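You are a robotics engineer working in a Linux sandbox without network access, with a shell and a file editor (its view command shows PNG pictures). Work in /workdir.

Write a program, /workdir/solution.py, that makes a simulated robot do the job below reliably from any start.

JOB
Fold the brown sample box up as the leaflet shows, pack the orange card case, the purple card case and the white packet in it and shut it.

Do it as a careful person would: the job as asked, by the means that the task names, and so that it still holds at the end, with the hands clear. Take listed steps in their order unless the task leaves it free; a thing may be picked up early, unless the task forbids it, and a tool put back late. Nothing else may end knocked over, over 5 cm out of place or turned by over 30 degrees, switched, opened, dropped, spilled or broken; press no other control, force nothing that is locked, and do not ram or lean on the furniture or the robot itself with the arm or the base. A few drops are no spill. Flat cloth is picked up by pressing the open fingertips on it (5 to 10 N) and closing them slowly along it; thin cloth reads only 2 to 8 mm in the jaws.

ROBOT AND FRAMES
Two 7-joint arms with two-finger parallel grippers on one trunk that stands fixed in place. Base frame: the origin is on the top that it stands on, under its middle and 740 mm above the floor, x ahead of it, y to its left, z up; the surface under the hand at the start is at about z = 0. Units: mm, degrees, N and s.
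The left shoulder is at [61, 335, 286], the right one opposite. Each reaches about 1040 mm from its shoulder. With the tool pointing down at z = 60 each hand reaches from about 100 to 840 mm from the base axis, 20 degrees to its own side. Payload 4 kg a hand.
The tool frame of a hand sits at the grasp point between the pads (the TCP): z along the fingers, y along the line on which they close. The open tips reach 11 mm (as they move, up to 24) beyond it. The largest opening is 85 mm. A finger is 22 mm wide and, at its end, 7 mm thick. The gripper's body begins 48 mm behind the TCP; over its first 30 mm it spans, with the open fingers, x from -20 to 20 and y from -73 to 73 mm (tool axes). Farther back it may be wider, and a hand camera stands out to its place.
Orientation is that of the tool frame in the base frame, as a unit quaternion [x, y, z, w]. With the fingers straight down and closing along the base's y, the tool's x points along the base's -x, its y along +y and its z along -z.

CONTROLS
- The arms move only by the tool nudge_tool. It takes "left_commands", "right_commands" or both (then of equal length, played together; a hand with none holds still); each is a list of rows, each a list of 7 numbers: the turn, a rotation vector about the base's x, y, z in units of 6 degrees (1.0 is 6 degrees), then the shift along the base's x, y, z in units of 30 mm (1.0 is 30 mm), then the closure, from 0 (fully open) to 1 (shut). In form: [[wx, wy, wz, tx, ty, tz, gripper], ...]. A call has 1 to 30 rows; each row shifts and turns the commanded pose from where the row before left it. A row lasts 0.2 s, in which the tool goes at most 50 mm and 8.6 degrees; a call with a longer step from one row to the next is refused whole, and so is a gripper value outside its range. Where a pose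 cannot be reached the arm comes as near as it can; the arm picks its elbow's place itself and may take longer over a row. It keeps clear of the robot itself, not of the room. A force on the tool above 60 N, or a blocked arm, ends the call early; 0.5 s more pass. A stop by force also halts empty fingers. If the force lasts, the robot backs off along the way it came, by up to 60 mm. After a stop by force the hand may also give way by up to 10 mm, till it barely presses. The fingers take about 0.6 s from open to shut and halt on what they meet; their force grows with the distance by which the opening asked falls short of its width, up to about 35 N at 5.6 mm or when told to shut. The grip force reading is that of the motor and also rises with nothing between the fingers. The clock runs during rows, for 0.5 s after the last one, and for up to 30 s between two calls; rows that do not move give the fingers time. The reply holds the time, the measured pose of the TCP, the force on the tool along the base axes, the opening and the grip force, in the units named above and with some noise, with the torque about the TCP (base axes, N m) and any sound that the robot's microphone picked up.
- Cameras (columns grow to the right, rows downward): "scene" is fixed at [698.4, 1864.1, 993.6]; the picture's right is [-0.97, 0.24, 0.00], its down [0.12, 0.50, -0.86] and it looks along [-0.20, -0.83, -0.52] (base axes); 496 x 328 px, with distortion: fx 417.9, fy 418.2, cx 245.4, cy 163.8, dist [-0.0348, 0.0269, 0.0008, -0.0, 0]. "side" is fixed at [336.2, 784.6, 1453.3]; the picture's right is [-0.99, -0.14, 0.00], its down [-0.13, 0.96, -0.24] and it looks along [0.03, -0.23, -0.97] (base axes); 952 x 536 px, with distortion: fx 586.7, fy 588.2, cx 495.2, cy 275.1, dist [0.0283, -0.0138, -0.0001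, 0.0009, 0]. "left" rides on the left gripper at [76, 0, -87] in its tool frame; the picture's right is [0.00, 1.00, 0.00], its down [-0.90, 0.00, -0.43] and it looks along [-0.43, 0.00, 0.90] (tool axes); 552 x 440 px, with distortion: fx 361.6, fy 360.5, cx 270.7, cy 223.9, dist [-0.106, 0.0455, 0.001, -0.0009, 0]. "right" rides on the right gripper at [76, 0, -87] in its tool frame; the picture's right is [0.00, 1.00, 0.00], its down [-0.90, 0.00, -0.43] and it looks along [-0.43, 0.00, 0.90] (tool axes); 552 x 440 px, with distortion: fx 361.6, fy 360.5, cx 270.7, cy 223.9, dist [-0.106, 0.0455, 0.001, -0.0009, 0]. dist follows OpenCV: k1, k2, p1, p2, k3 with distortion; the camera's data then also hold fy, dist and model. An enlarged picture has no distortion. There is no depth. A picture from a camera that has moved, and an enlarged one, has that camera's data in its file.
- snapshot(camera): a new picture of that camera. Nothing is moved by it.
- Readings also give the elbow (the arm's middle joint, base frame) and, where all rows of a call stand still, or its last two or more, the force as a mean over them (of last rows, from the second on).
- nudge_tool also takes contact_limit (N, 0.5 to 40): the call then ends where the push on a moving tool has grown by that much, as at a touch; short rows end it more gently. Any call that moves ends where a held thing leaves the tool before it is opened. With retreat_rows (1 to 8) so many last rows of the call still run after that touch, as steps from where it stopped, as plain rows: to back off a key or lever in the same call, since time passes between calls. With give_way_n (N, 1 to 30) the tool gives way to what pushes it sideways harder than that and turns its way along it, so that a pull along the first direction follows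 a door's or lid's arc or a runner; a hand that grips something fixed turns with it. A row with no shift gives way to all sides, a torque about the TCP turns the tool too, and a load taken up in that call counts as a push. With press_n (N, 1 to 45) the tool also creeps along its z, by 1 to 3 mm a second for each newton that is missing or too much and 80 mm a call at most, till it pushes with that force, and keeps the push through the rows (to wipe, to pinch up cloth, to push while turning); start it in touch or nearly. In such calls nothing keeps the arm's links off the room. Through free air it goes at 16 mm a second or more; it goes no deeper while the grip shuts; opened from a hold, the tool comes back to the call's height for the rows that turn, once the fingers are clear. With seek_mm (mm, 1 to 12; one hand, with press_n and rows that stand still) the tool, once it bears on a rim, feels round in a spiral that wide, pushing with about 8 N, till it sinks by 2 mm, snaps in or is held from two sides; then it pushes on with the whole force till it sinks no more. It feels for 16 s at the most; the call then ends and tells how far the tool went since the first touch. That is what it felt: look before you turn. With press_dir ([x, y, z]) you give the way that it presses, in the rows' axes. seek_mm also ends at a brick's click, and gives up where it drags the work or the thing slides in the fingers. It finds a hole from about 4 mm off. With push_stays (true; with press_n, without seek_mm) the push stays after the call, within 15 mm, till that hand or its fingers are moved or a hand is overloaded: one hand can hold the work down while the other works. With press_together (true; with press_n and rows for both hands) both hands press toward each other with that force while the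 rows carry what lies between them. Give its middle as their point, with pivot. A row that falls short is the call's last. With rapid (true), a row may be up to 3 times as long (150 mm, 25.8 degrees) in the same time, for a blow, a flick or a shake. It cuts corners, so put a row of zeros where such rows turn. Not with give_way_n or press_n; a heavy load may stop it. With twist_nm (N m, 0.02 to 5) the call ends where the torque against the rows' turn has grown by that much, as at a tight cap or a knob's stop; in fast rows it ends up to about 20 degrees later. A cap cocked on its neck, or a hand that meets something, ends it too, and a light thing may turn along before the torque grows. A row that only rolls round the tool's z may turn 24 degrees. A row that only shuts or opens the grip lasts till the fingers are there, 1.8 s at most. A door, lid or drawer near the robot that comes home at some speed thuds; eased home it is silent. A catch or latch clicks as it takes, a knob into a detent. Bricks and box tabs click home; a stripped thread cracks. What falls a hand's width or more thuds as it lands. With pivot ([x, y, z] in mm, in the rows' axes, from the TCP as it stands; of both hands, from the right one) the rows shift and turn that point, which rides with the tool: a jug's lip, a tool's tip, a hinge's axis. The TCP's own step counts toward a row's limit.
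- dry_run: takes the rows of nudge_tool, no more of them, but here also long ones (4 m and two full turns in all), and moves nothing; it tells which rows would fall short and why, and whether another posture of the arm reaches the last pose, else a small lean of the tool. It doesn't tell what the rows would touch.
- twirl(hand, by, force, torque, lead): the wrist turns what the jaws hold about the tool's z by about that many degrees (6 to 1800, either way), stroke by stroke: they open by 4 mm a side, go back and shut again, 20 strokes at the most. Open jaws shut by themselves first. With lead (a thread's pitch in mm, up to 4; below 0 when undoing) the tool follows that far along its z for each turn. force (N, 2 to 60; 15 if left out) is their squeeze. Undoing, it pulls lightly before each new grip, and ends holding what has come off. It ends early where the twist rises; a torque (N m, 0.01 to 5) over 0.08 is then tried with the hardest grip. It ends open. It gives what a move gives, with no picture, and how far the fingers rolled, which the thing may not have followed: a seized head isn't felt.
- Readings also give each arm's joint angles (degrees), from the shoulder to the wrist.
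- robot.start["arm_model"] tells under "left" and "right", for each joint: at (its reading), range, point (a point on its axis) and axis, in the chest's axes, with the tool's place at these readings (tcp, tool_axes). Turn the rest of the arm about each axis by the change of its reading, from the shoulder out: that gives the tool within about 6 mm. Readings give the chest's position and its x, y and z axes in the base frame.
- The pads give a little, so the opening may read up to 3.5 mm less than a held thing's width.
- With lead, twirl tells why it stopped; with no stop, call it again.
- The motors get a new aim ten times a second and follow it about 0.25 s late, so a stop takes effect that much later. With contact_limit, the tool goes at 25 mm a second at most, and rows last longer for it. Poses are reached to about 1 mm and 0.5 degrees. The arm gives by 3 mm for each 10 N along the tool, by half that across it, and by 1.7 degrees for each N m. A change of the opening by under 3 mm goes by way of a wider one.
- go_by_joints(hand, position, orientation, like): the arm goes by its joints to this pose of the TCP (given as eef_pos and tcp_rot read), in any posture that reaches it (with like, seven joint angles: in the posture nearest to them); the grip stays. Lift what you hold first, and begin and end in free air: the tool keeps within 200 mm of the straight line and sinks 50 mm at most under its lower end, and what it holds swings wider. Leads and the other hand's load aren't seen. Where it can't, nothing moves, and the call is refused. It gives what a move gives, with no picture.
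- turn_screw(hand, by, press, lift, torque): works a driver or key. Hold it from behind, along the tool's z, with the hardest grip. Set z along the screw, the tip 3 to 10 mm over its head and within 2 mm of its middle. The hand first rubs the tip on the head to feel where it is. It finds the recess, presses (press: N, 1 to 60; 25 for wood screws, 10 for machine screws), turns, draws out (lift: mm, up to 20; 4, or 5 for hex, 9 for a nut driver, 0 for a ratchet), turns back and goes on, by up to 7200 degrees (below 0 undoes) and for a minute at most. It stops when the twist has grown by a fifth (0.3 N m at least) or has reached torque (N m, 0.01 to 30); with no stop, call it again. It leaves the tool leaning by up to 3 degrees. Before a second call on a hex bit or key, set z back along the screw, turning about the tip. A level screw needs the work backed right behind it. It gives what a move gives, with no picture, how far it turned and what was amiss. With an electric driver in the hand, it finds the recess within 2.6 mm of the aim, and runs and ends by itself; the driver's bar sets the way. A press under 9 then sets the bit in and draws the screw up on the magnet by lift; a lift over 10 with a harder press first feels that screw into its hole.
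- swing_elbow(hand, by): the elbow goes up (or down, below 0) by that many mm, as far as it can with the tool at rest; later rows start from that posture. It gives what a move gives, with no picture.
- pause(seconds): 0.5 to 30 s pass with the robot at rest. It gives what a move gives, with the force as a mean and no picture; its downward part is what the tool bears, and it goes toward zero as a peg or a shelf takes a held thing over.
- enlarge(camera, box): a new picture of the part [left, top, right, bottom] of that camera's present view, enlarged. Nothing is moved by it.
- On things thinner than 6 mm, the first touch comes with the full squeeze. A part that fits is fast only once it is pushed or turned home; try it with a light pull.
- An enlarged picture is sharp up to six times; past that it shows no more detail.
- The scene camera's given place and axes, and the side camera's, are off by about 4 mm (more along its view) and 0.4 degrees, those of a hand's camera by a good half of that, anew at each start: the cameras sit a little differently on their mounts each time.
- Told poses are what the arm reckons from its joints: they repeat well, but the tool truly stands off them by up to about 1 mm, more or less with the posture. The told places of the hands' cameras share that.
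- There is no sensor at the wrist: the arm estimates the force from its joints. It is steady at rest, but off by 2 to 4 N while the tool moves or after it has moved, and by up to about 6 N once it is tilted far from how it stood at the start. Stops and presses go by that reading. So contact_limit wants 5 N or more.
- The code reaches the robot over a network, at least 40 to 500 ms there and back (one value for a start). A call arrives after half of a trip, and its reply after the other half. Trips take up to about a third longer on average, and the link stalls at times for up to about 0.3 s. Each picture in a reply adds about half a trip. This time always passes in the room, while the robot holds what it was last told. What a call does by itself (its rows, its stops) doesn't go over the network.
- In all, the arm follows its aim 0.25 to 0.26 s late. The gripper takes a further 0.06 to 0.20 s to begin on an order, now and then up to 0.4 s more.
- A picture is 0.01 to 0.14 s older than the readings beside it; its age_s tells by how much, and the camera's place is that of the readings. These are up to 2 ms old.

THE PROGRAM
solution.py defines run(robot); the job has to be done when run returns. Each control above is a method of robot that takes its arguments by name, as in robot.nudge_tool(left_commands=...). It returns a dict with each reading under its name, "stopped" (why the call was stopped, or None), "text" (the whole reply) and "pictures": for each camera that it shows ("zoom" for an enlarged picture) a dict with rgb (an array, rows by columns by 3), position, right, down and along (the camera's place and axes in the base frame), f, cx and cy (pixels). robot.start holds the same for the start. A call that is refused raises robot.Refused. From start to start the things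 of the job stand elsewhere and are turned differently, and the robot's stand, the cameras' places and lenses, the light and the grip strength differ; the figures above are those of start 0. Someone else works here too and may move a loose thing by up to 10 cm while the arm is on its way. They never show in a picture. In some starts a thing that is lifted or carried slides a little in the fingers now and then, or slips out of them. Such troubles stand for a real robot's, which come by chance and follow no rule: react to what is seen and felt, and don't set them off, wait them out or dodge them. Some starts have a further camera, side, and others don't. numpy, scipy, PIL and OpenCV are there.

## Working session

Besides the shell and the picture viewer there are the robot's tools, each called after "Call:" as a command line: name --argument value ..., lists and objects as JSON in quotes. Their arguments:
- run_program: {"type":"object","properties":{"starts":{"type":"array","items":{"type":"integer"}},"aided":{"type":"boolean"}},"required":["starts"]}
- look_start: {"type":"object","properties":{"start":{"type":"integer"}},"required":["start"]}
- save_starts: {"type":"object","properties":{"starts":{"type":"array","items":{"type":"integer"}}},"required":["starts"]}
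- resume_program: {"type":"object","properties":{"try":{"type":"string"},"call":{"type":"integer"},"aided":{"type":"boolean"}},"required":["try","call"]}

Start 0 reads:
clock: 0.0
left_eef_pos: [429.9, 456.6, 265.2]
left_tcp_rot: [0.002, 1.0, 0.0, 0.0]
left_wrist_force: [0.0, 0.0, 0.0]
left_ft_torque: [0.0, 0.0, 0.0]
left_finger_gap: 85.3
left_gripper_force: 0.1
left_joint angles: [5.6, 14.6, 31.3, 99.4, -8.1, 68.2, -151.9]
left_elbow: [170.0, 326.0, 691.9]
right_eef_pos: [375.1, 30.9, 314.9]
right_tcp_rot: [0.0, 1.0, 0.0, 0.0]
right_wrist_force: [0.0, 0.0, 0.0]
right_ft_torque: [0.0, 0.0, 0.0]
right_finger_gap: 85.3
right_gripper_force: 0.0
right_joint angles: [48.9, 23.5, 0.3, 75.1, -0.1, 81.3, 131.4]
right_elbow: [175.1, -207.0, 671.9]
chest position: [-0.1, 0.1, 285.8]
chest axes: [[1.0, 0.0002, 0.0], [-0.0002, 1.0, 0.0], [0.0, 0.0, 1.0]]
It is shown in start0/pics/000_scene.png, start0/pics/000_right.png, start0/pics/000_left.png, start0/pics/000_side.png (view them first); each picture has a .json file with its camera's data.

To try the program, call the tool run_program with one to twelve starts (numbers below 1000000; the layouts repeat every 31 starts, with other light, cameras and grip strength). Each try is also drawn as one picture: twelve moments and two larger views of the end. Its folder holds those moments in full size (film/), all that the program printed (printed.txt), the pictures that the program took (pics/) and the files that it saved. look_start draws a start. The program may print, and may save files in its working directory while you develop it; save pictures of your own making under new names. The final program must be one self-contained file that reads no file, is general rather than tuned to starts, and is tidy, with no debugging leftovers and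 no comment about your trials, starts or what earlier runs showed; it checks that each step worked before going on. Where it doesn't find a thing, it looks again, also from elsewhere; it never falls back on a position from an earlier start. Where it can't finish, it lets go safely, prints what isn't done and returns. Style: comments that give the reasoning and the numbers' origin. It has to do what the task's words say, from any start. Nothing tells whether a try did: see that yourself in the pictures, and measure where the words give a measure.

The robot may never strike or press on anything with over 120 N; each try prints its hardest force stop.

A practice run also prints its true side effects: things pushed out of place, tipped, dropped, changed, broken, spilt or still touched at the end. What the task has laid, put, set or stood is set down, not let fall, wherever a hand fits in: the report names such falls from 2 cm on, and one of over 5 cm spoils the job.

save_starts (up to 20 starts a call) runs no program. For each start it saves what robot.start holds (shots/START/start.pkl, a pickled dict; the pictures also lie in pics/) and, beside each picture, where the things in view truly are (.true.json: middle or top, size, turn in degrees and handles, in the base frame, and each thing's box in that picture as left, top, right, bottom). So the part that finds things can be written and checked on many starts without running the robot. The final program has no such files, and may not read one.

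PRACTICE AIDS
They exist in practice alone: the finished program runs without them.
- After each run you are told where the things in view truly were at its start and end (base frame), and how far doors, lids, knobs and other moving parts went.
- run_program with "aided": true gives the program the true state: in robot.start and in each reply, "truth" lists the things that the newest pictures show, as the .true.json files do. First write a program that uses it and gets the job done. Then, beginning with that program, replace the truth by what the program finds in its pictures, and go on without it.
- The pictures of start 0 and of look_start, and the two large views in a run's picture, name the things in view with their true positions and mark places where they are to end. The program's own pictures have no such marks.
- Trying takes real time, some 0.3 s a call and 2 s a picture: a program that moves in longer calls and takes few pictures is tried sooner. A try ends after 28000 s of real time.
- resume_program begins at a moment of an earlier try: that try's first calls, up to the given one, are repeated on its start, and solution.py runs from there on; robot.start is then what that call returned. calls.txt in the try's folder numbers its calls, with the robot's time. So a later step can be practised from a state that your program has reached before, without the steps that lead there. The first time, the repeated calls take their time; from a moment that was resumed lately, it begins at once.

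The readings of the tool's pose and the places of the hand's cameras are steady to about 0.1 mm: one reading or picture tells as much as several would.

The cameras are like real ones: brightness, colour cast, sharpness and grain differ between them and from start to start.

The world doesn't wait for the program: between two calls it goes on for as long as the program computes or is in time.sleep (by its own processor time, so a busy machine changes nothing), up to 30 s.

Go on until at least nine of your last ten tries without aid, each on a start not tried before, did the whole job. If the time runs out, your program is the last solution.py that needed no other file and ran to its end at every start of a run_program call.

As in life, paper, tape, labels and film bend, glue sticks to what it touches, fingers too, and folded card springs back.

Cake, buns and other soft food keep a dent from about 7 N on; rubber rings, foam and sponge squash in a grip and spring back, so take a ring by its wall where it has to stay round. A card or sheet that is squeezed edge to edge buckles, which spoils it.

```bash
cd /workdir; ls -laR . | head -60; cat start0/pics/*.json; nproc; free -g; python3 -V; pip list 2>/dev/null
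```

```text
.:
total 16
drwxr-xr-x  4 agent agent 4096 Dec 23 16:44 .
drwxr-xr-x 22 root  root  4096 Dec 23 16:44 ..
drwxr-xr-x  2 agent agent 4096 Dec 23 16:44 pics
drwxr-xr-x  3 agent agent 4096 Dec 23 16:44 start0

./pics:
total 8
drwxr-xr-x 2 agent agent 4096 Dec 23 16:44 .
drwxr-xr-x 4 agent agent 4096 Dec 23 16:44 ..

./start0:
total 12
drwxr-xr-x 3 agent agent 4096 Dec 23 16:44 .
drwxr-xr-x 4 agent agent 4096 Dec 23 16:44 ..
drwxr-xr-x 2 agent agent 4096 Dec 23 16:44 pics

./start0/pics:
total 1644
drwxr-xr-x 2 agent agent   4096 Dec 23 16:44 .
drwxr-xr-x 3 agent agent   4096 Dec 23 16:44 ..
-rw-r--r-- 1 agent agent    265 Jan  1  1970 000_left.json
-rw-r--r-- 1 agent agent 296244 Jan  1  1970 000_left.png
-rw-r--r-- 1 agent agent    267 Jan  1  1970 000_right.json
-rw-r--r-- 1 agent agent 330362 Jan  1  1970 000_right.png
-rw-r--r-- 1 agent agent    272 Jan  1  1970 000_scene.json
-rw-r--r-- 1 agent agent 235334 Jan  1  1970 000_scene.png
-rw-r--r-- 1 agent agent    275 Jan  1  1970 000_side.json
-rw-r--r-- 1 agent agent 787042 Jan  1  1970 000_side.png
{"position": [354.5, 456.6, 353.6], "right": [0.0028, 1.0, 0.0], "down": [0.903, -0.0026, 0.4296], "along": [0.4296, -0.0012, -0.903], "f": 361.6, "cx": 270.7, "cy": 223.9, "fy": 360.5, "dist": [-0.106, 0.0455, 0.001, -0.0009, 0], "model": "radial", "age_s": 0.087}{"position": [299.4, 30.7, 401.3], "right": [-0.0002, 1.0, -0.0002], "down": [0.9025, 0.0002, 0.4307], "along": [0.4307, -0.0, -0.9025], "f": 361.6, "cx": 270.7, "cy": 223.9, "fy": 360.5, "dist": [-0.106, 0.0455, 0.001, -0.0009, 0], "model": "radial", "age_s": 0.093}{"position": [698.4, 1864.1, 993.6], "right": [-0.9711, 0.2385, 0.0], "down": [0.1229, 0.5003, -0.8571], "along": [-0.2044, -0.8323, -0.5152], "f": 417.9, "cx": 245.4, "cy": 163.8, "fy": 418.2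, "dist": [-0.0348, 0.0269, 0.0008, -0.0, 0], "model": "radial", "age_s": 0.077}{"position": [336.2, 784.6, 1453.3], "right": [-0.9907, -0.136, 0.0], "down": [-0.1321, 0.9626, -0.2365], "along": [0.0322, -0.2343, -0.9716], "f": 586.7, "cx": 495.2, "cy": 275.1, "fy": 588.2, "dist": [0.0283, -0.0138, -0.0001, 0.0009, 0], "model": "radial", "age_s": 0.076}2
               total        used        free      shared  buff/cache   available
Mem:               3           0           3           0           0           3
Swap:              0           0           0
Python 3.13.15
```

View /workdir/start0/pics/000_scene.png

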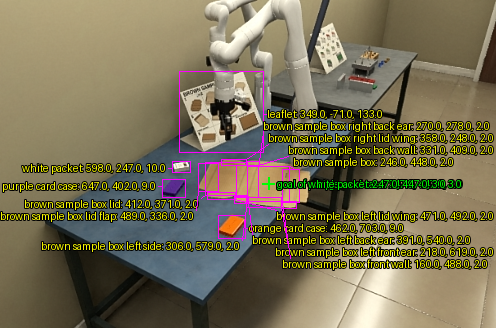

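View /workdir/start0/pics/000_side.png

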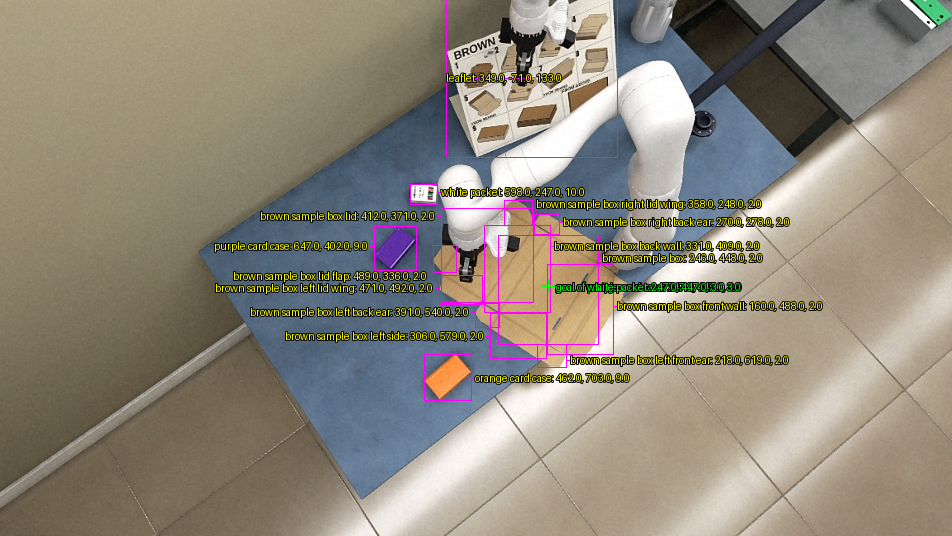

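View /workdir/start0/pics/000_left.png

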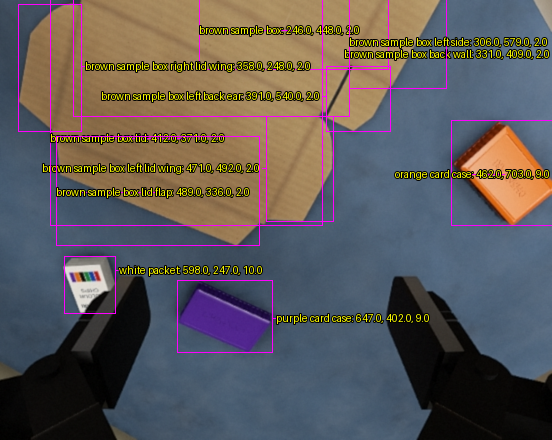

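View /workdir/start0/pics/000_right.png

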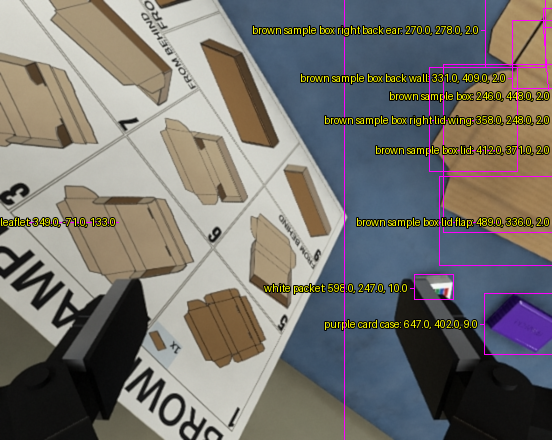

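Call:
save_starts --starts '[0,1,2,3,4,5,6,7,8,9,10,11,12,13,14,15]'

```text
shots/0: start.pkl, pics/000_scene.true.json, pics/000_right.true.json, pics/000_left.true.json, pics/000_side.true.json
shots/1: start.pkl, pics/000_scene.true.json, pics/000_right.true.json, pics/000_left.true.json, pics/000_side.true.json
shots/2: start.pkl, pics/000_scene.true.json, pics/000_right.true.json, pics/000_left.true.json, pics/000_side.true.json
shots/3: start.pkl, pics/000_scene.true.json, pics/000_right.true.json, pics/000_left.true.json, pics/000_side.true.json
shots/4: start.pkl, pics/000_scene.true.json, pics/000_right.true.json, pics/000_left.true.json, pics/000_side.true.json
shots/5: start.pkl, pics/000_scene.true.json, pics/000_right.true.json, pics/000_left.true.json, pics/000_side.true.json
shots/6: start.pkl, pics/000_scene.true.json, pics/000_right.true.json, pics/000_left.true.json, pics/000_side.true.json
shots/7: start.pkl, pics/000_scene.true.json, pics/000_right.true.json, pics/000_left.true.json, pics/000_side.true.json
shots/8: start.pkl, pics/000_scene.true.json, pics/000_right.true.json, pics/000_left.true.json, pics/000_side.true.json
shots/9: start.pkl, pics/000_scene.true.json, pics/000_right.true.json, pics/000_left.true.json, pics/000_side.true.json
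shots/10: start.pkl, pics/000_scene.true.json, pics/000_right.true.json, pics/000_left.true.json, pics/000_side.true.json
shots/11: start.pkl, pics/000_scene.true.json, pics/000_right.true.json, pics/000_left.true.json, pics/000_side.true.json
shots/12: start.pkl, pics/000_scene.true.json, pics/000_right.true.json, pics/000_left.true.json, pics/000_side.true.json
shots/13: start.pkl, pics/000_scene.true.json, pics/000_right.true.json, pics/000_left.true.json, pics/000_side.true.json
shots/14: start.pkl, pics/000_scene.true.json, pics/000_right.true.json, pics/000_left.true.json, pics/000_side.true.json
shots/15: start.pkl, pics/000_scene.true.json, pics/000_right.true.json, pics/000_left.true.json, pics/000_side.true.json
```

Call:
look_start --start 1

```text
clock: 0.0
left_eef_pos: [408.0, 632.2, 338.7]
left_tcp_rot: [0.0, 1.0, 0.0, 0.0]
left_wrist_force: [0.0, 0.0, 0.0]
left_ft_torque: [0.0, 0.0, 0.0]
left_finger_gap: 85.3
left_gripper_force: 0.1
left_joint angles: [-26.8, 20.9, 21.8, 75.7, -7.7, 84.7, -132.0]
left_elbow: [193.9, 404.2, 678.0]
right_eef_pos: [372.0, 57.5, 294.8]
right_tcp_rot: [0.0, 1.0, 0.001, 0.001]
right_wrist_force: [0.0, 0.0, 0.0]
right_ft_torque: [0.0, 0.0, 0.0]
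right_finger_gap: 85.3
right_gripper_force: 0.1
right_joint angles: [51.9, 26.5, 1.5, 74.1, -0.6, 79.3, 129.5]
right_elbow: [180.0, -185.1, 661.9]
chest position: [0.2, 0.1, 285.9]
chest axes: [[1.0, 0.0002, 0.0], [-0.0002, 1.0, 0.0], [0.0, 0.0, 1.0]]
pictures: runs/002_start1/pics/000_scene.png, runs/002_start1/pics/000_right.png, runs/002_start1/pics/000_left.png, runs/002_start1/pics/000_side.png
```

Call:
save_starts --starts '[16,17,18,19,20,21,22,23,24,25,26,27,28,29,30]'

```text
shots/16: start.pkl, pics/000_scene.true.json, pics/000_right.true.json, pics/000_left.true.json, pics/000_side.true.json
shots/17: start.pkl, pics/000_scene.true.json, pics/000_right.true.json, pics/000_left.true.json, pics/000_side.true.json
shots/18: start.pkl, pics/000_scene.true.json, pics/000_right.true.json, pics/000_left.true.json, pics/000_side.true.json
shots/19: start.pkl, pics/000_scene.true.json, pics/000_right.true.json, pics/000_left.true.json, pics/000_side.true.json
shots/20: start.pkl, pics/000_scene.true.json, pics/000_right.true.json, pics/000_left.true.json, pics/000_side.true.json
shots/21: start.pkl, pics/000_scene.true.json, pics/000_right.true.json, pics/000_left.true.json, pics/000_side.true.json
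shots/22: start.pkl, pics/000_scene.true.json, pics/000_right.true.json, pics/000_left.true.json, pics/000_side.true.json
shots/23: start.pkl, pics/000_scene.true.json, pics/000_right.true.json, pics/000_left.true.json, pics/000_side.true.json
shots/24: start.pkl, pics/000_scene.true.json, pics/000_right.true.json, pics/000_left.true.json, pics/000_side.true.json
shots/25: start.pkl, pics/000_scene.true.json, pics/000_right.true.json, pics/000_left.true.json, pics/000_side.true.json
shots/26: start.pkl, pics/000_scene.true.json, pics/000_right.true.json, pics/000_left.true.json, pics/000_side.true.json
shots/27: start.pkl, pics/000_scene.true.json, pics/000_right.true.json, pics/000_left.true.json, pics/000_side.true.json
shots/28: start.pkl, pics/000_scene.true.json, pics/000_right.true.json, pics/000_left.true.json, pics/000_side.true.json
shots/29: start.pkl, pics/000_scene.true.json, pics/000_right.true.json, pics/000_left.true.json, pics/000_side.true.json
shots/30: start.pkl, pics/000_scene.true.json, pics/000_right.true.json, pics/000_left.true.json, pics/000_side.true.json
```

```bash
cd /workdir; cat shots/0/pics/000_side.true.json; echo; python3 -c "
import pickle
d=pickle.load(open('shots/0/start.pkl','rb'))
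for k,v in d.items():
    if k!='pictures': print(k,':',v)
for k,v in d['pictures'].items(): print(k,{a:(b.shape if a=='rgb' else b) for a,b in v.items()})
"; python3 -c "import cv2,scipy,numpy,PIL;print(cv2.__version__,scipy.__version__,numpy.__version__,PIL.__version__)"; python3 -c "import matplotlib" ; python3 -c "import mujoco"
```

```text
{"time_s": 0.0, "things": [{"name": "brown sample box", "centre": [246.0, 448.0, 2.0], "size": [243.0, 143.0, 3.0], "yaw": -115.0, "tilt": 0, "foot_top_z": [0.0, 3.0], "box": [498, 235, 598, 344]}, {"name": "orange card case", "centre": [462.0, 703.0, 9.0], "size": [59.0, 99.0, 18.0], "yaw": 139.0, "tilt": 0, "foot_top_z": [0.0, 18.0], "box": [424, 354, 471, 400]}, {"name": "brown sample box inside", "top": [247.0, 447.0, 3.0], "size": [216.0, 106.0], "yaw": -115.0}, {"name": "purple card case", "centre": [647.0, 402.0, 9.0], "size": [59.0, 99.0, 18.0], "yaw": -30.0, "tilt": 0, "foot_top_z": [0.0, 18.0], "box": [374, 226, 416, 270]}, {"name": "white packet", "centre": [598.0, 247.0, 10.0], "size": [44.0, 66.0, 20.0], "yaw": -86.0, "tilt": 0, "foot_top_z": [0.0, 20.0], "box": [410, 184, 437, 204]}, {"name": "leaflet", "centre": [349.0, -71.0, 133.0], "size": [420.0, 193.0, 265.0], "yaw": -148.0, "tilt": 0, "foot_top_z": [0.0, 265.0], "box": [446, -4, 617, 157]}, {"name": "brown sample box left lid wing", "centre": [471.0, 492.0, 2.0], "handles": [[485.0, 498.0, 2.0]], "moves": "turns", "axis": [0.91, -0.42, 0.0], "pivot": [461.0, 478.0, 2.0], "now": 0.0, "shut_open": [90.0, 0.0], "box": [439, 275, 482, 304]}, {"name": "brown sample box lid", "centre": [412.0, 371.0, 2.0], "moves": "turns", "axis": [-0.42, -0.91, 0.0], "pivot": [351.0, 399.0, 2.0], "now": -0.0, "shut_open": [90.0, 0.0], "box": [441, 208, 533, 302]}, {"name": "brown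 sample box left back ear", "centre": [391.0, 540.0, 2.0], "handles": [[404.0, 523.0, 2.0]], "moves": "turns", "axis": [-0.42, -0.91, 0.0], "pivot": [368.0, 551.0, 2.0], "now": 0.0, "shut_open": [90.0, 0.0], "box": [475, 303, 499, 327]}, {"name": "brown sample box back wall", "centre": [331.0, 409.0, 2.0], "moves": "turns", "axis": [-0.42, -0.91, 0.0], "pivot": [311.0, 418.0, 2.0], "now": -0.0, "shut_open": [90.0, 0.0], "box": [484, 225, 550, 312]}, {"name": "brown sample box lid flap", "centre": [489.0, 336.0, 2.0], "handles": [[499.0, 331.0, 2.0]], "moves": "turns", "axis": [-0.42, -0.91, 0.0], "pivot": [472.0, 344.0, 2.0], "now": 0.0, "shut_open": [90.0, 0.0], "box": [433, 245, 456, 272]}, {"name": "brown sample box left side", "centre": [306.0, 579.0, 2.0], "moves": "turns", "axis": [0.91, -0.42, 0.0], "pivot": [296.0, 558.0, 2.0], "now": 0.0, "shut_open": [90.0, 0.0], "box": [490, 313, 546, 358]}, {"name": "brown sample box right lid wing", "centre": [358.0, 248.0, 2.0], "handles": [[363.0, 233.0, 2.0]], "moves": "turns", "axis": [-0.91, 0.42, 0.0], "pivot": [363.0, 265.0, 2.0], "now": 0.0, "shut_open": [90.0, 0.0], "box": [504, 200, 532, 225]}, {"name": "brown sample box right back ear", "centre": [270.0, 278.0, 2.0], "handles": [[289.0, 274.0, 2.0]], "moves": "turns", "axis": [-0.42, -0.91, 0.0], "pivot": [247.0, 288.0, 2.0], "now": 0.0, "shut_open": [90.0, 0.0], "box": [534, 214, 559, 234]}, {"name": "brown sample box left front ear", "centre": [218.0, 619.0, 2.0], "handles": [[194.0, 620.0, 2.0]], "moves": "turns", "axis": [0.42, 0.91, 0.0], "pivot": [244.0, 608.0, 2.0], "now": -0.0, "shut_open": [90.0, 0.0], "box": [537, 344, 566, 367]}, {"name": "brown sample box front wall", "centre": [160.0, 488.0, 2.0], "moves": "turns", "axis": [0.42, 0.91, 0.0], "pivot":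 [180.0, 478.0, 2.0], "now": -0.0, "shut_open": [90.0, 0.0], "box": [547, 264, 613, 354]}]}
stopped : None
text : clock: 0.0
left_eef_pos: [429.9, 456.6, 265.2]
left_tcp_rot: [0.002, 1.0, 0.0, 0.0]
left_wrist_force: [0.0, 0.0, 0.0]
left_ft_torque: [0.0, 0.0, 0.0]
left_finger_gap: 85.3
left_gripper_force: 0.1
left_joint angles: [5.6, 14.6, 31.3, 99.4, -8.1, 68.2, -151.9]
left_elbow: [170.0, 326.0, 691.9]
right_eef_pos: [375.1, 30.9, 314.9]
right_tcp_rot: [0.0, 1.0, 0.0, 0.0]
right_wrist_force: [0.0, 0.0, 0.0]
right_ft_torque: [0.0, 0.0, 0.0]
right_finger_gap: 85.3
right_gripper_force: 0.0
right_joint angles: [48.9, 23.5, 0.3, 75.1, -0.1, 81.3, 131.4]
right_elbow: [175.1, -207.0, 671.9]
chest position: [-0.1, 0.1, 285.8]
chest axes: [[1.0, 0.0002, 0.0], [-0.0002, 1.0, 0.0], [0.0, 0.0, 1.0]]
clock : 0.0
left_eef_pos : [429.9, 456.6, 265.2]
left_tcp_rot : [0.002, 1.0, 0.0, 0.0]
left_wrist_force : [0.0, 0.0, 0.0]
left_ft_torque : [0.0, 0.0, 0.0]
left_finger_gap : 85.3
left_gripper_force : 0.1
left_joint angles : [5.6, 14.6, 31.3, 99.4, -8.1, 68.2, -151.9]
left_elbow : [170.0, 326.0, 691.9]
right_eef_pos : [375.1, 30.9, 314.9]
right_tcp_rot : [0.0, 1.0, 0.0, 0.0]
right_wrist_force : [0.0, 0.0, 0.0]
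right_ft_torque : [0.0, 0.0, 0.0]
right_finger_gap : 85.3
right_gripper_force : 0.0
right_joint angles : [48.9, 23.5, 0.3, 75.1, -0.1, 81.3, 131.4]
right_elbow : [175.1, -207.0, 671.9]
chest position : [-0.1, 0.1, 285.8]
chest axes : [[1.0, 0.0002, 0.0], [-0.0002, 1.0, 0.0], [0.0, 0.0, 1.0]]
arm_model : {'left': {'at': [5.59, 14.63, 31.32, 99.4, -8.06, 68.24, -151.91], 'range': [[-175.0, 175.0], [-126.0, 126.0], [-175.0, 175.0], [2.0, 145.0], [-175.0, 175.0], [-117.0, 117.0], [-175.0, 175.0]], 'point': [[60.0, 330.0, -128.3], [60.5, 335.3, 0.0], [114.0, 336.5, 203.6], [169.6, 325.6, 406.3], [343.2, 410.5, 328.2], [430.2, 456.5, 288.9], [430.2, 456.5, 121.4]], 'axis': [[0.0, 0.0, -1.0], [0.0974, 0.9952, 0.0], [0.2514, -0.0246, 0.9676], [-0.4174, 0.8992, 0.1313], [0.8205, 0.435, -0.3709], [-0.4681, 0.8837, 0.0011], [-0.0008, 0.0008, -1.0]], 'slides': [False, False, False, False, False, False, False], 'tcp': [430.1, 456.6, -20.6], 'tool_axes': [[-1.0, 0.0032, 0.0008], [0.0032, 1.0, 0.0008], [-0.0008, 0.0008, -1.0]]}, 'right': {'at': [48.87, 23.51, 0.25, 75.12, -0.1, 81.32, 131.39], 'range': [[-175.0, 175.0], [-126.0, 126.0], [-175.0, 175.0], [2.0, 145.0], [-175.0, 175.0], [-117.0, 117.0], [-175.0, 175.0]], 'point': [[60.0, -330.0, -128.3], [64.0, -333.5, 0.0], [124.0, -274.5, 193.0], [174.5, -207.1, 385.9], [305.9, -48.3, 354.6], [375.0, 30.4, 338.7], [374.9, 30.7, 171.2]], 'axis': [[0.0, 0.0, 1.0], [-0.7532, 0.6578, 0.0], [-0.2624, -0.3004, -0.917], [-0.7505, 0.6608, -0.0018], [-0.6535, -0.7419, 0.1501], [-0.7504, 0.661, 0.0], [-0.0005, -0.0006, 1.0]], 'slides': [False, False, False, False, False, False, False], 'tcp': [375.0, 30.7, 29.2], 'tool_axes': [[-1.0, -0.0001, -0.0005], [-0.0001, 1.0, 0.0006], [0.0005, 0.0006, -1.0]]}}
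scene {'position': array([ 698.4, 1864.1,  993.6]), 'right': array([-0.9711,  0.2385,  0.    ]), 'down': array([ 0.1229,  0.5003, -0.8571]), 'along': array([-0.2044, -0.8323, -0.5152]), 'f': 417.9, 'cx': 245.4, 'cy': 163.8, 'fy': 418.2, 'dist': array([-0.0348,  0.0269,  0.0008, -0.    ,  0.    ]), 'model': 'radial', 'age_s': 0.077, 'rgb': (328, 496, 3)}
right {'position': array([299.4,  30.7, 401.3]), 'right': array([-2.e-04,  1.e+00, -2.e-04]), 'down': array([9.025e-01, 2.000e-04, 4.307e-01]), 'along': array([ 0.4307, -0.    , -0.9025]), 'f': 361.6, 'cx': 270.7, 'cy': 223.9, 'fy': 360.5, 'dist': array([-0.106 ,  0.0455,  0.001 , -0.0009,  0.    ]), 'model': 'radial', 'age_s': 0.093, 'rgb': (440, 552, 3)}
left {'position': array([354.5, 456.6, 353.6]), 'right': array([0.0028, 1.    , 0.    ]), 'down': array([ 0.903 , -0.0026,  0.4296]), 'along': array([ 0.4296, -0.0012, -0.903 ]), 'f': 361.6, 'cx': 270.7, 'cy': 223.9, 'fy': 360.5, 'dist': array([-0.106 ,  0.0455,  0.001 , -0.0009,  0.    ]), 'model': 'radial', 'age_s': 0.087, 'rgb': (440, 552, 3)}
side {'position': array([ 336.2,  784.6, 1453.3]), 'right': array([-0.9907, -0.136 ,  0.    ]), 'down': array([-0.1321,  0.9626, -0.2365]), 'along': array([ 0.0322, -0.2343, -0.9716]), 'f': 586.7, 'cx': 495.2, 'cy': 275.1, 'fy': 588.2, 'dist': array([ 0.0283, -0.0138, -0.0001,  0.0009,  0.    ]), 'model': 'radial', 'age_s': 0.076, 'rgb': (536, 952, 3)}
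4.12.0 1.16.1 2.3.5 12.3.0Traceback (most recent call last):
  File "<string>", line 1, in <module>
    import matplotlib
ModuleNotFoundError: No module named 'matplotlib'
```

```bash
cd /workdir; mkdir -p tools tmp; cat > tools/survey.py <<'E'
import pickle, json, glob, numpy as np
from PIL import Image, ImageDraw
for s in range(31):
    d=pickle.load(open(f'shots/{s}/start.pkl','rb'))
    T={}
    for f in glob.glob(f'shots/{s}/pics/*.true.json'):
        for t in json.load(open(f))['things']: T[t['name']]=t
    def g(n): 
        t=T.get(n)
        return '-' if t is None else f"{[int(x) for x in t['centre'][:2]]} {[int(x) for x in t['size']]} y{t['yaw']:.0f}"
    print(s, list(d['pictures']), 'L',d['left_eef_pos'],'R',d['right_eef_pos'], 'chest',d['chest position'])
    print('    box',g('brown sample box'),'| or',g('orange card case'),'| pu',g('purple card case'),'| wh',g('white packet'),'| leaf',g('leaflet'))
    print('    other', [n for n in T if not n.startswith('brown') and n not in('orange card case','purple card case','white packet','leaflet')])
E
python3 tools/survey.py
python3 - <<'E'
import pickle
from PIL import Image
for cam,w,h,nx in(('side',476,268,4),('scene',400,264,5)):
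    ims=[]
    for s in range(31):
        d=pickle.load(open(f'/workdir/shots/{s}/start.pkl','rb'))
        if cam in d['pictures']: ims.append(Image.fromarray(d['pictures'][cam]['rgb']).resize((w,h)))
    ny=(len(ims)+nx-1)//nx
    M=Image.new('RGB',(nx*w,ny*h))
    for i,m in enumerate(ims): M.paste(m,((i%nx)*w,(i//nx)*h))
    M.save(f'/workdir/tmp/all_{cam}.png')
E
```

```text
0 ['scene', 'right', 'left', 'side'] L [429.9, 456.6, 265.2] R [375.1, 30.9, 314.9] chest [-0.1, 0.1, 285.8]
    box [246, 448] [243, 143, 3] y-115 | or [462, 703] [59, 99, 18] y139 | pu [647, 402] [59, 99, 18] y-30 | wh [598, 247] [44, 66, 20] y-86 | leaf [349, -71] [420, 193, 265] y-148
    other []
1 ['scene', 'right', 'left', 'side'] L [408.0, 632.2, 338.7] R [372.0, 57.5, 294.8] chest [0.2, 0.1, 285.9]
    box [267, 384] [243, 143, 3] y-139 | or [437, 593] [59, 99, 18] y-5 | pu [682, 416] [59, 99, 18] y92 | wh [540, 437] [44, 66, 20] y100 | leaf [518, 50] [420, 193, 265] y-133
    other []
2 ['scene', 'right', 'left', 'side'] L [365.8, 555.6, 326.8] R [370.0, 68.1, 317.4] chest [0.1, 0.1, 285.9]
    box [281, 407] [243, 143, 3] y-165 | or [512, 578] [59, 99, 18] y-66 | pu [733, 329] [59, 99, 18] y-19 | wh [643, 465] [44, 66, 20] y-26 | leaf [395, -54] [420, 193, 265] y-139
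    other []
3 ['scene', 'right', 'left', 'side'] L [543.3, -14.4, 311.3] R [468.7, -578.1, 323.5] chest [0.1, -0.1, 285.5]
    box [197, -139] [243, 143, 3] y168 | or [466, -113] [59, 99, 18] y131 | pu [458, -284] [59, 99, 18] y-84 | wh [272, -491] [44, 66, 20] y158 | leaf -
    other []
4 ['scene', 'right', 'left', 'side'] L [369.0, -73.7, 341.7] R [393.3, -442.4, 327.8] chest [0.2, 0.1, 285.8]
    box [247, 5] [243, 143, 3] y116 | or [389, -265] [59, 99, 18] y143 | pu [433, -403] [59, 99, 18] y-20 | wh [264, -452] [44, 66, 20] y-124 | leaf -
    other []
5 ['scene', 'right', 'left', 'side'] L [371.3, -59.5, 238.3] R [446.7, -605.5, 265.5] chest [0.2, 0.1, 285.6]
    box [264, -9] [243, 143, 3] y161 | or [485, -215] [59, 99, 18] y-167 | pu [315, -380] [59, 99, 18] y-173 | wh [197, -522] [44, 66, 20] y26 | leaf -
    other []
6 ['scene', 'right', 'left', 'side'] L [447.8, 604.4, 287.6] R [375.5, 21.1, 311.3] chest [-0.1, -0.1, 285.8]
    box [264, 451] [243, 143, 3] y-153 | or [592, 567] [59, 99, 18] y63 | pu [768, 249] [59, 99, 18] y47 | wh [628, 430] [44, 66, 20] y-18 | leaf [433, -26] [420, 193, 265] y-135
    other []
7 ['scene', 'right', 'left', 'side'] L [373.6, -43.5, 276.9] R [487.9, -573.0, 243.8] chest [-0.0, -0.1, 285.8]
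    box [259, -411] [243, 143, 3] y-54 | or [107, -51] [59, 99, 18] y-44 | pu [166, -138] [59, 99, 18] y-13 | wh [299, 54] [44, 66, 20] y-118 | leaf [720, -263] [420, 193, 265] y-55
    other []
8 ['scene', 'right', 'left', 'side'] L [375.7, -18.8, 237.6] R [415.2, -470.6, 324.0] chest [0.0, 0.0, 285.7]
    box [240, -85] [243, 143, 3] y130 | or [473, -202] [59, 99, 18] y-74 | pu [388, -366] [59, 99, 18] y153 | wh [289, -294] [44, 66, 20] y159 | leaf -
    other []
9 ['scene', 'right', 'left', 'side'] L [376.1, -3.8, 255.6] R [378.9, -500.5, 337.0] chest [-0.1, -0.2, 285.9]
    box [214, 57] [243, 143, 3] y128 | or [412, -226] [59, 99, 18] y-156 | pu [166, -409] [59, 99, 18] y37 | wh [275, -226] [44, 66, 20] y37 | leaf -
    other []
10 ['scene', 'right', 'left', 'side'] L [451.9, -83.6, 285.1] R [416.0, -469.0, 312.2] chest [0.0, 0.1, 285.8]
    box [234, -35] [243, 143, 3] y150 | or [290, -375] [59, 99, 18] y-168 | pu [430, -339] [59, 99, 18] y-47 | wh [271, -569] [44, 66, 20] y-104 | leaf -
    other []
11 ['scene', 'right', 'left', 'side'] L [372.7, -52.6, 328.1] R [391.5, -569.2, 314.2] chest [0.0, -0.1, 285.9]
    box [267, -4] [243, 143, 3] y113 | or [442, -215] [59, 99, 18] y-1 | pu [354, -495] [59, 99, 18] y-41 | wh [277, -357] [44, 66, 20] y-49 | leaf -
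    other []
12 ['scene', 'right', 'left', 'side'] L [459.5, 19.2, 232.2] R [483.3, -484.9, 340.4] chest [-0.0, -0.1, 285.8]
    box [131, 122] [243, 143, 3] y124 | or [273, -137] [59, 99, 18] y-88 | pu [234, -395] [59, 99, 18] y-13 | wh [32, -211] [44, 66, 20] y-155 | leaf -
    other []
13 ['scene', 'right', 'left', 'side'] L [376.5, -5.0, 274.6] R [437.1, -532.4, 241.3] chest [0.0, 0.0, 285.9]
    box [274, -120] [243, 143, 3] y156 | or [515, -406] [59, 99, 18] y158 | pu [398, -512] [59, 99, 18] y135 | wh [194, -367] [44, 66, 20] y-66 | leaf -
    other []
14 ['scene', 'right', 'left', 'side'] L [375.9, 0.4, 242.1] R [418.8, -624.8, 284.2] chest [-0.1, -0.0, 285.8]
    box [295, -395] [243, 143, 3] y-49 | or [70, -191] [59, 99, 18] y7 | pu [130, 12] [59, 99, 18] y-136 | wh [213, -93] [44, 66, 20] y-116 | leaf [660, -163] [420, 193, 265] y-45
    other []
15 ['scene', 'right', 'left', 'side'] L [373.8, 461.6, 329.1] R [373.1, 45.2, 340.1] chest [-0.1, -0.1, 285.7]
    box [179, 249] [243, 143, 3] y-140 | or [450, 391] [59, 99, 18] y149 | pu [348, 568] [59, 99, 18] y-63 | wh [618, 296] [44, 66, 20] y178 | leaf [341, -153] [420, 193, 265] y-134
    other []
16 ['scene', 'right', 'left', 'side'] L [449.0, 100.2, 241.2] R [457.0, -294.8, 331.3] chest [-0.2, -0.0, 285.9]
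    box [139, 144] [243, 143, 3] y128 | or [284, -243] [59, 99, 18] y-74 | pu [246, -93] [59, 99, 18] y-128 | wh [103, -167] [44, 66, 20] y76 | leaf -
    other []
17 ['scene', 'right', 'left', 'side'] L [374.8, -36.9, 245.0] R [401.8, -613.6, 321.0] chest [-0.0, 0.1, 285.9]
    box [257, 14] [243, 143, 3] y168 | or [498, -320] [59, 99, 18] y-63 | pu [380, -473] [59, 99, 18] y141 | wh [295, -392] [44, 66, 20] y-14 | leaf -
    other []
18 ['scene', 'right', 'left', 'side'] L [543.4, 3.2, 278.0] R [533.8, -448.3, 287.4] chest [-0.1, -0.1, 285.8]
    box [217, 60] [243, 143, 3] y116 | or [450, -105] [59, 99, 18] y96 | pu [418, -383] [59, 99, 18] y-59 | wh [357, -275] [44, 66, 20] y17 | leaf -
    other []
19 ['scene', 'right', 'left', 'side'] L [442.6, 487.3, 299.6] R [372.3, 53.2, 310.3] chest [-0.1, 0.0, 285.6]
    box [340, 428] [243, 143, 3] y-103 | or [404, 661] [59, 99, 18] y68 | pu [748, 500] [59, 99, 18] y0 | wh [686, 295] [44, 66, 20] y133 | leaf [500, 18] [420, 193, 265] y-140
    other []
20 ['scene', 'right', 'left', 'side'] L [482.4, 578.0, 262.8] R [451.8, 89.3, 249.8] chest [-0.2, -0.3, 285.6]
    box [293, 392] [243, 143, 3] y-141 | or [445, 657] [59, 99, 18] y-14 | pu [672, 292] [59, 99, 18] y-179 | wh [621, 541] [44, 66, 20] y-128 | leaf [495, -3] [420, 193, 265] y-136
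    other []
21 ['scene', 'right', 'left', 'side'] L [450.9, 90.4, 238.3] R [468.8, -275.0, 257.5] chest [0.0, 0.1, 285.8]
    box [147, 141] [243, 143, 3] y150 | or [334, -47] [59, 99, 18] y-166 | pu [338, -204] [59, 99, 18] y141 | wh [202, -377] [44, 66, 20] y51 | leaf -
    other []
22 ['scene', 'right', 'left', 'side'] L [373.5, -45.4, 337.8] R [478.2, -580.9, 234.8] chest [0.1, 0.1, 285.8]
    box [235, -10] [243, 143, 3] y117 | or [422, -190] [59, 99, 18] y135 | pu [270, -288] [59, 99, 18] y-82 | wh [367, -338] [44, 66, 20] y-137 | leaf -
    other []
23 ['scene', 'right', 'left', 'side'] L [375.2, -32.1, 236.9] R [449.3, -518.5, 232.6] chest [0.0, 0.0, 285.9]
    box [251, -15] [243, 143, 3] y117 | or [395, -396] [59, 99, 18] y-160 | pu [296, -271] [59, 99, 18] y-81 | wh [190, -434] [44, 66, 20] y-133 | leaf -
    other []
24 ['scene', 'right', 'left', 'side'] L [543.5, 8.5, 293.8] R [373.0, -504.5, 320.4] chest [-0.2, -0.1, 285.7]
    box [283, 50] [243, 143, 3] y157 | or [385, -416] [59, 99, 18] y-66 | pu [445, -213] [59, 99, 18] y43 | wh [183, -417] [44, 66, 20] y-108 | leaf -
    other []
25 ['scene', 'right', 'left', 'side'] L [422.6, 493.6, 296.2] R [374.1, 42.1, 331.8] chest [-0.1, -0.1, 286.1]
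    box [281, 428] [243, 143, 3] y-152 | or [521, 689] [59, 99, 18] y-35 | pu [520, 530] [59, 99, 18] y105 | wh [614, 587] [44, 66, 20] y68 | leaf [444, -26] [420, 193, 265] y-139
    other []
26 ['scene', 'right', 'left', 'side'] L [437.6, 141.2, 274.4] R [454.9, -297.8, 315.2] chest [-0.5, -0.5, 285.8]
    box [218, 77] [243, 143, 3] y172 | or [474, -4] [59, 99, 18] y-36 | pu [364, -264] [59, 99, 18] y-152 | wh [483, -217] [44, 66, 20] y-101 | leaf -
    other []
27 ['scene', 'right', 'left', 'side'] L [414.8, 627.7, 265.6] R [370.1, 65.7, 234.4] chest [-0.1, 0.1, 285.8]
    box [257, 483] [243, 143, 3] y-132 | or [459, 664] [59, 99, 18] y74 | pu [639, 344] [59, 99, 18] y146 | wh [577, 556] [44, 66, 20] y-104 | leaf [449, -1] [420, 193, 265] y-143
    other []
28 ['scene', 'right', 'left', 'side'] L [369.5, -71.9, 327.3] R [388.0, -492.7, 301.4] chest [-0.1, -0.1, 285.8]
    box [239, -81] [243, 143, 3] y117 | or [469, -233] [59, 99, 18] y-144 | pu [360, -511] [59, 99, 18] y-70 | wh [311, -341] [44, 66, 20] y-132 | leaf -
    other []
29 ['scene', 'right', 'left', 'side'] L [428.8, 618.1, 322.7] R [371.0, 62.1, 311.4] chest [-0.1, -0.0, 285.9]
    box [309, 396] [243, 143, 3] y-128 | or [608, 644] [59, 99, 18] y83 | pu [671, 285] [59, 99, 18] y42 | wh [546, 506] [44, 66, 20] y44 | leaf [403, -49] [420, 193, 265] y-140
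    other []
30 ['scene', 'right', 'left', 'side'] L [455.6, 63.9, 236.2] R [530.3, -413.3, 254.8] chest [-0.0, -0.0, 285.7]
    box [160, 96] [243, 143, 3] y107 | or [351, -188] [59, 99, 18] y-143 | pu [250, -137] [59, 99, 18] y141 | wh [122, -187] [44, 66, 20] y121 | leaf -
    other []
```

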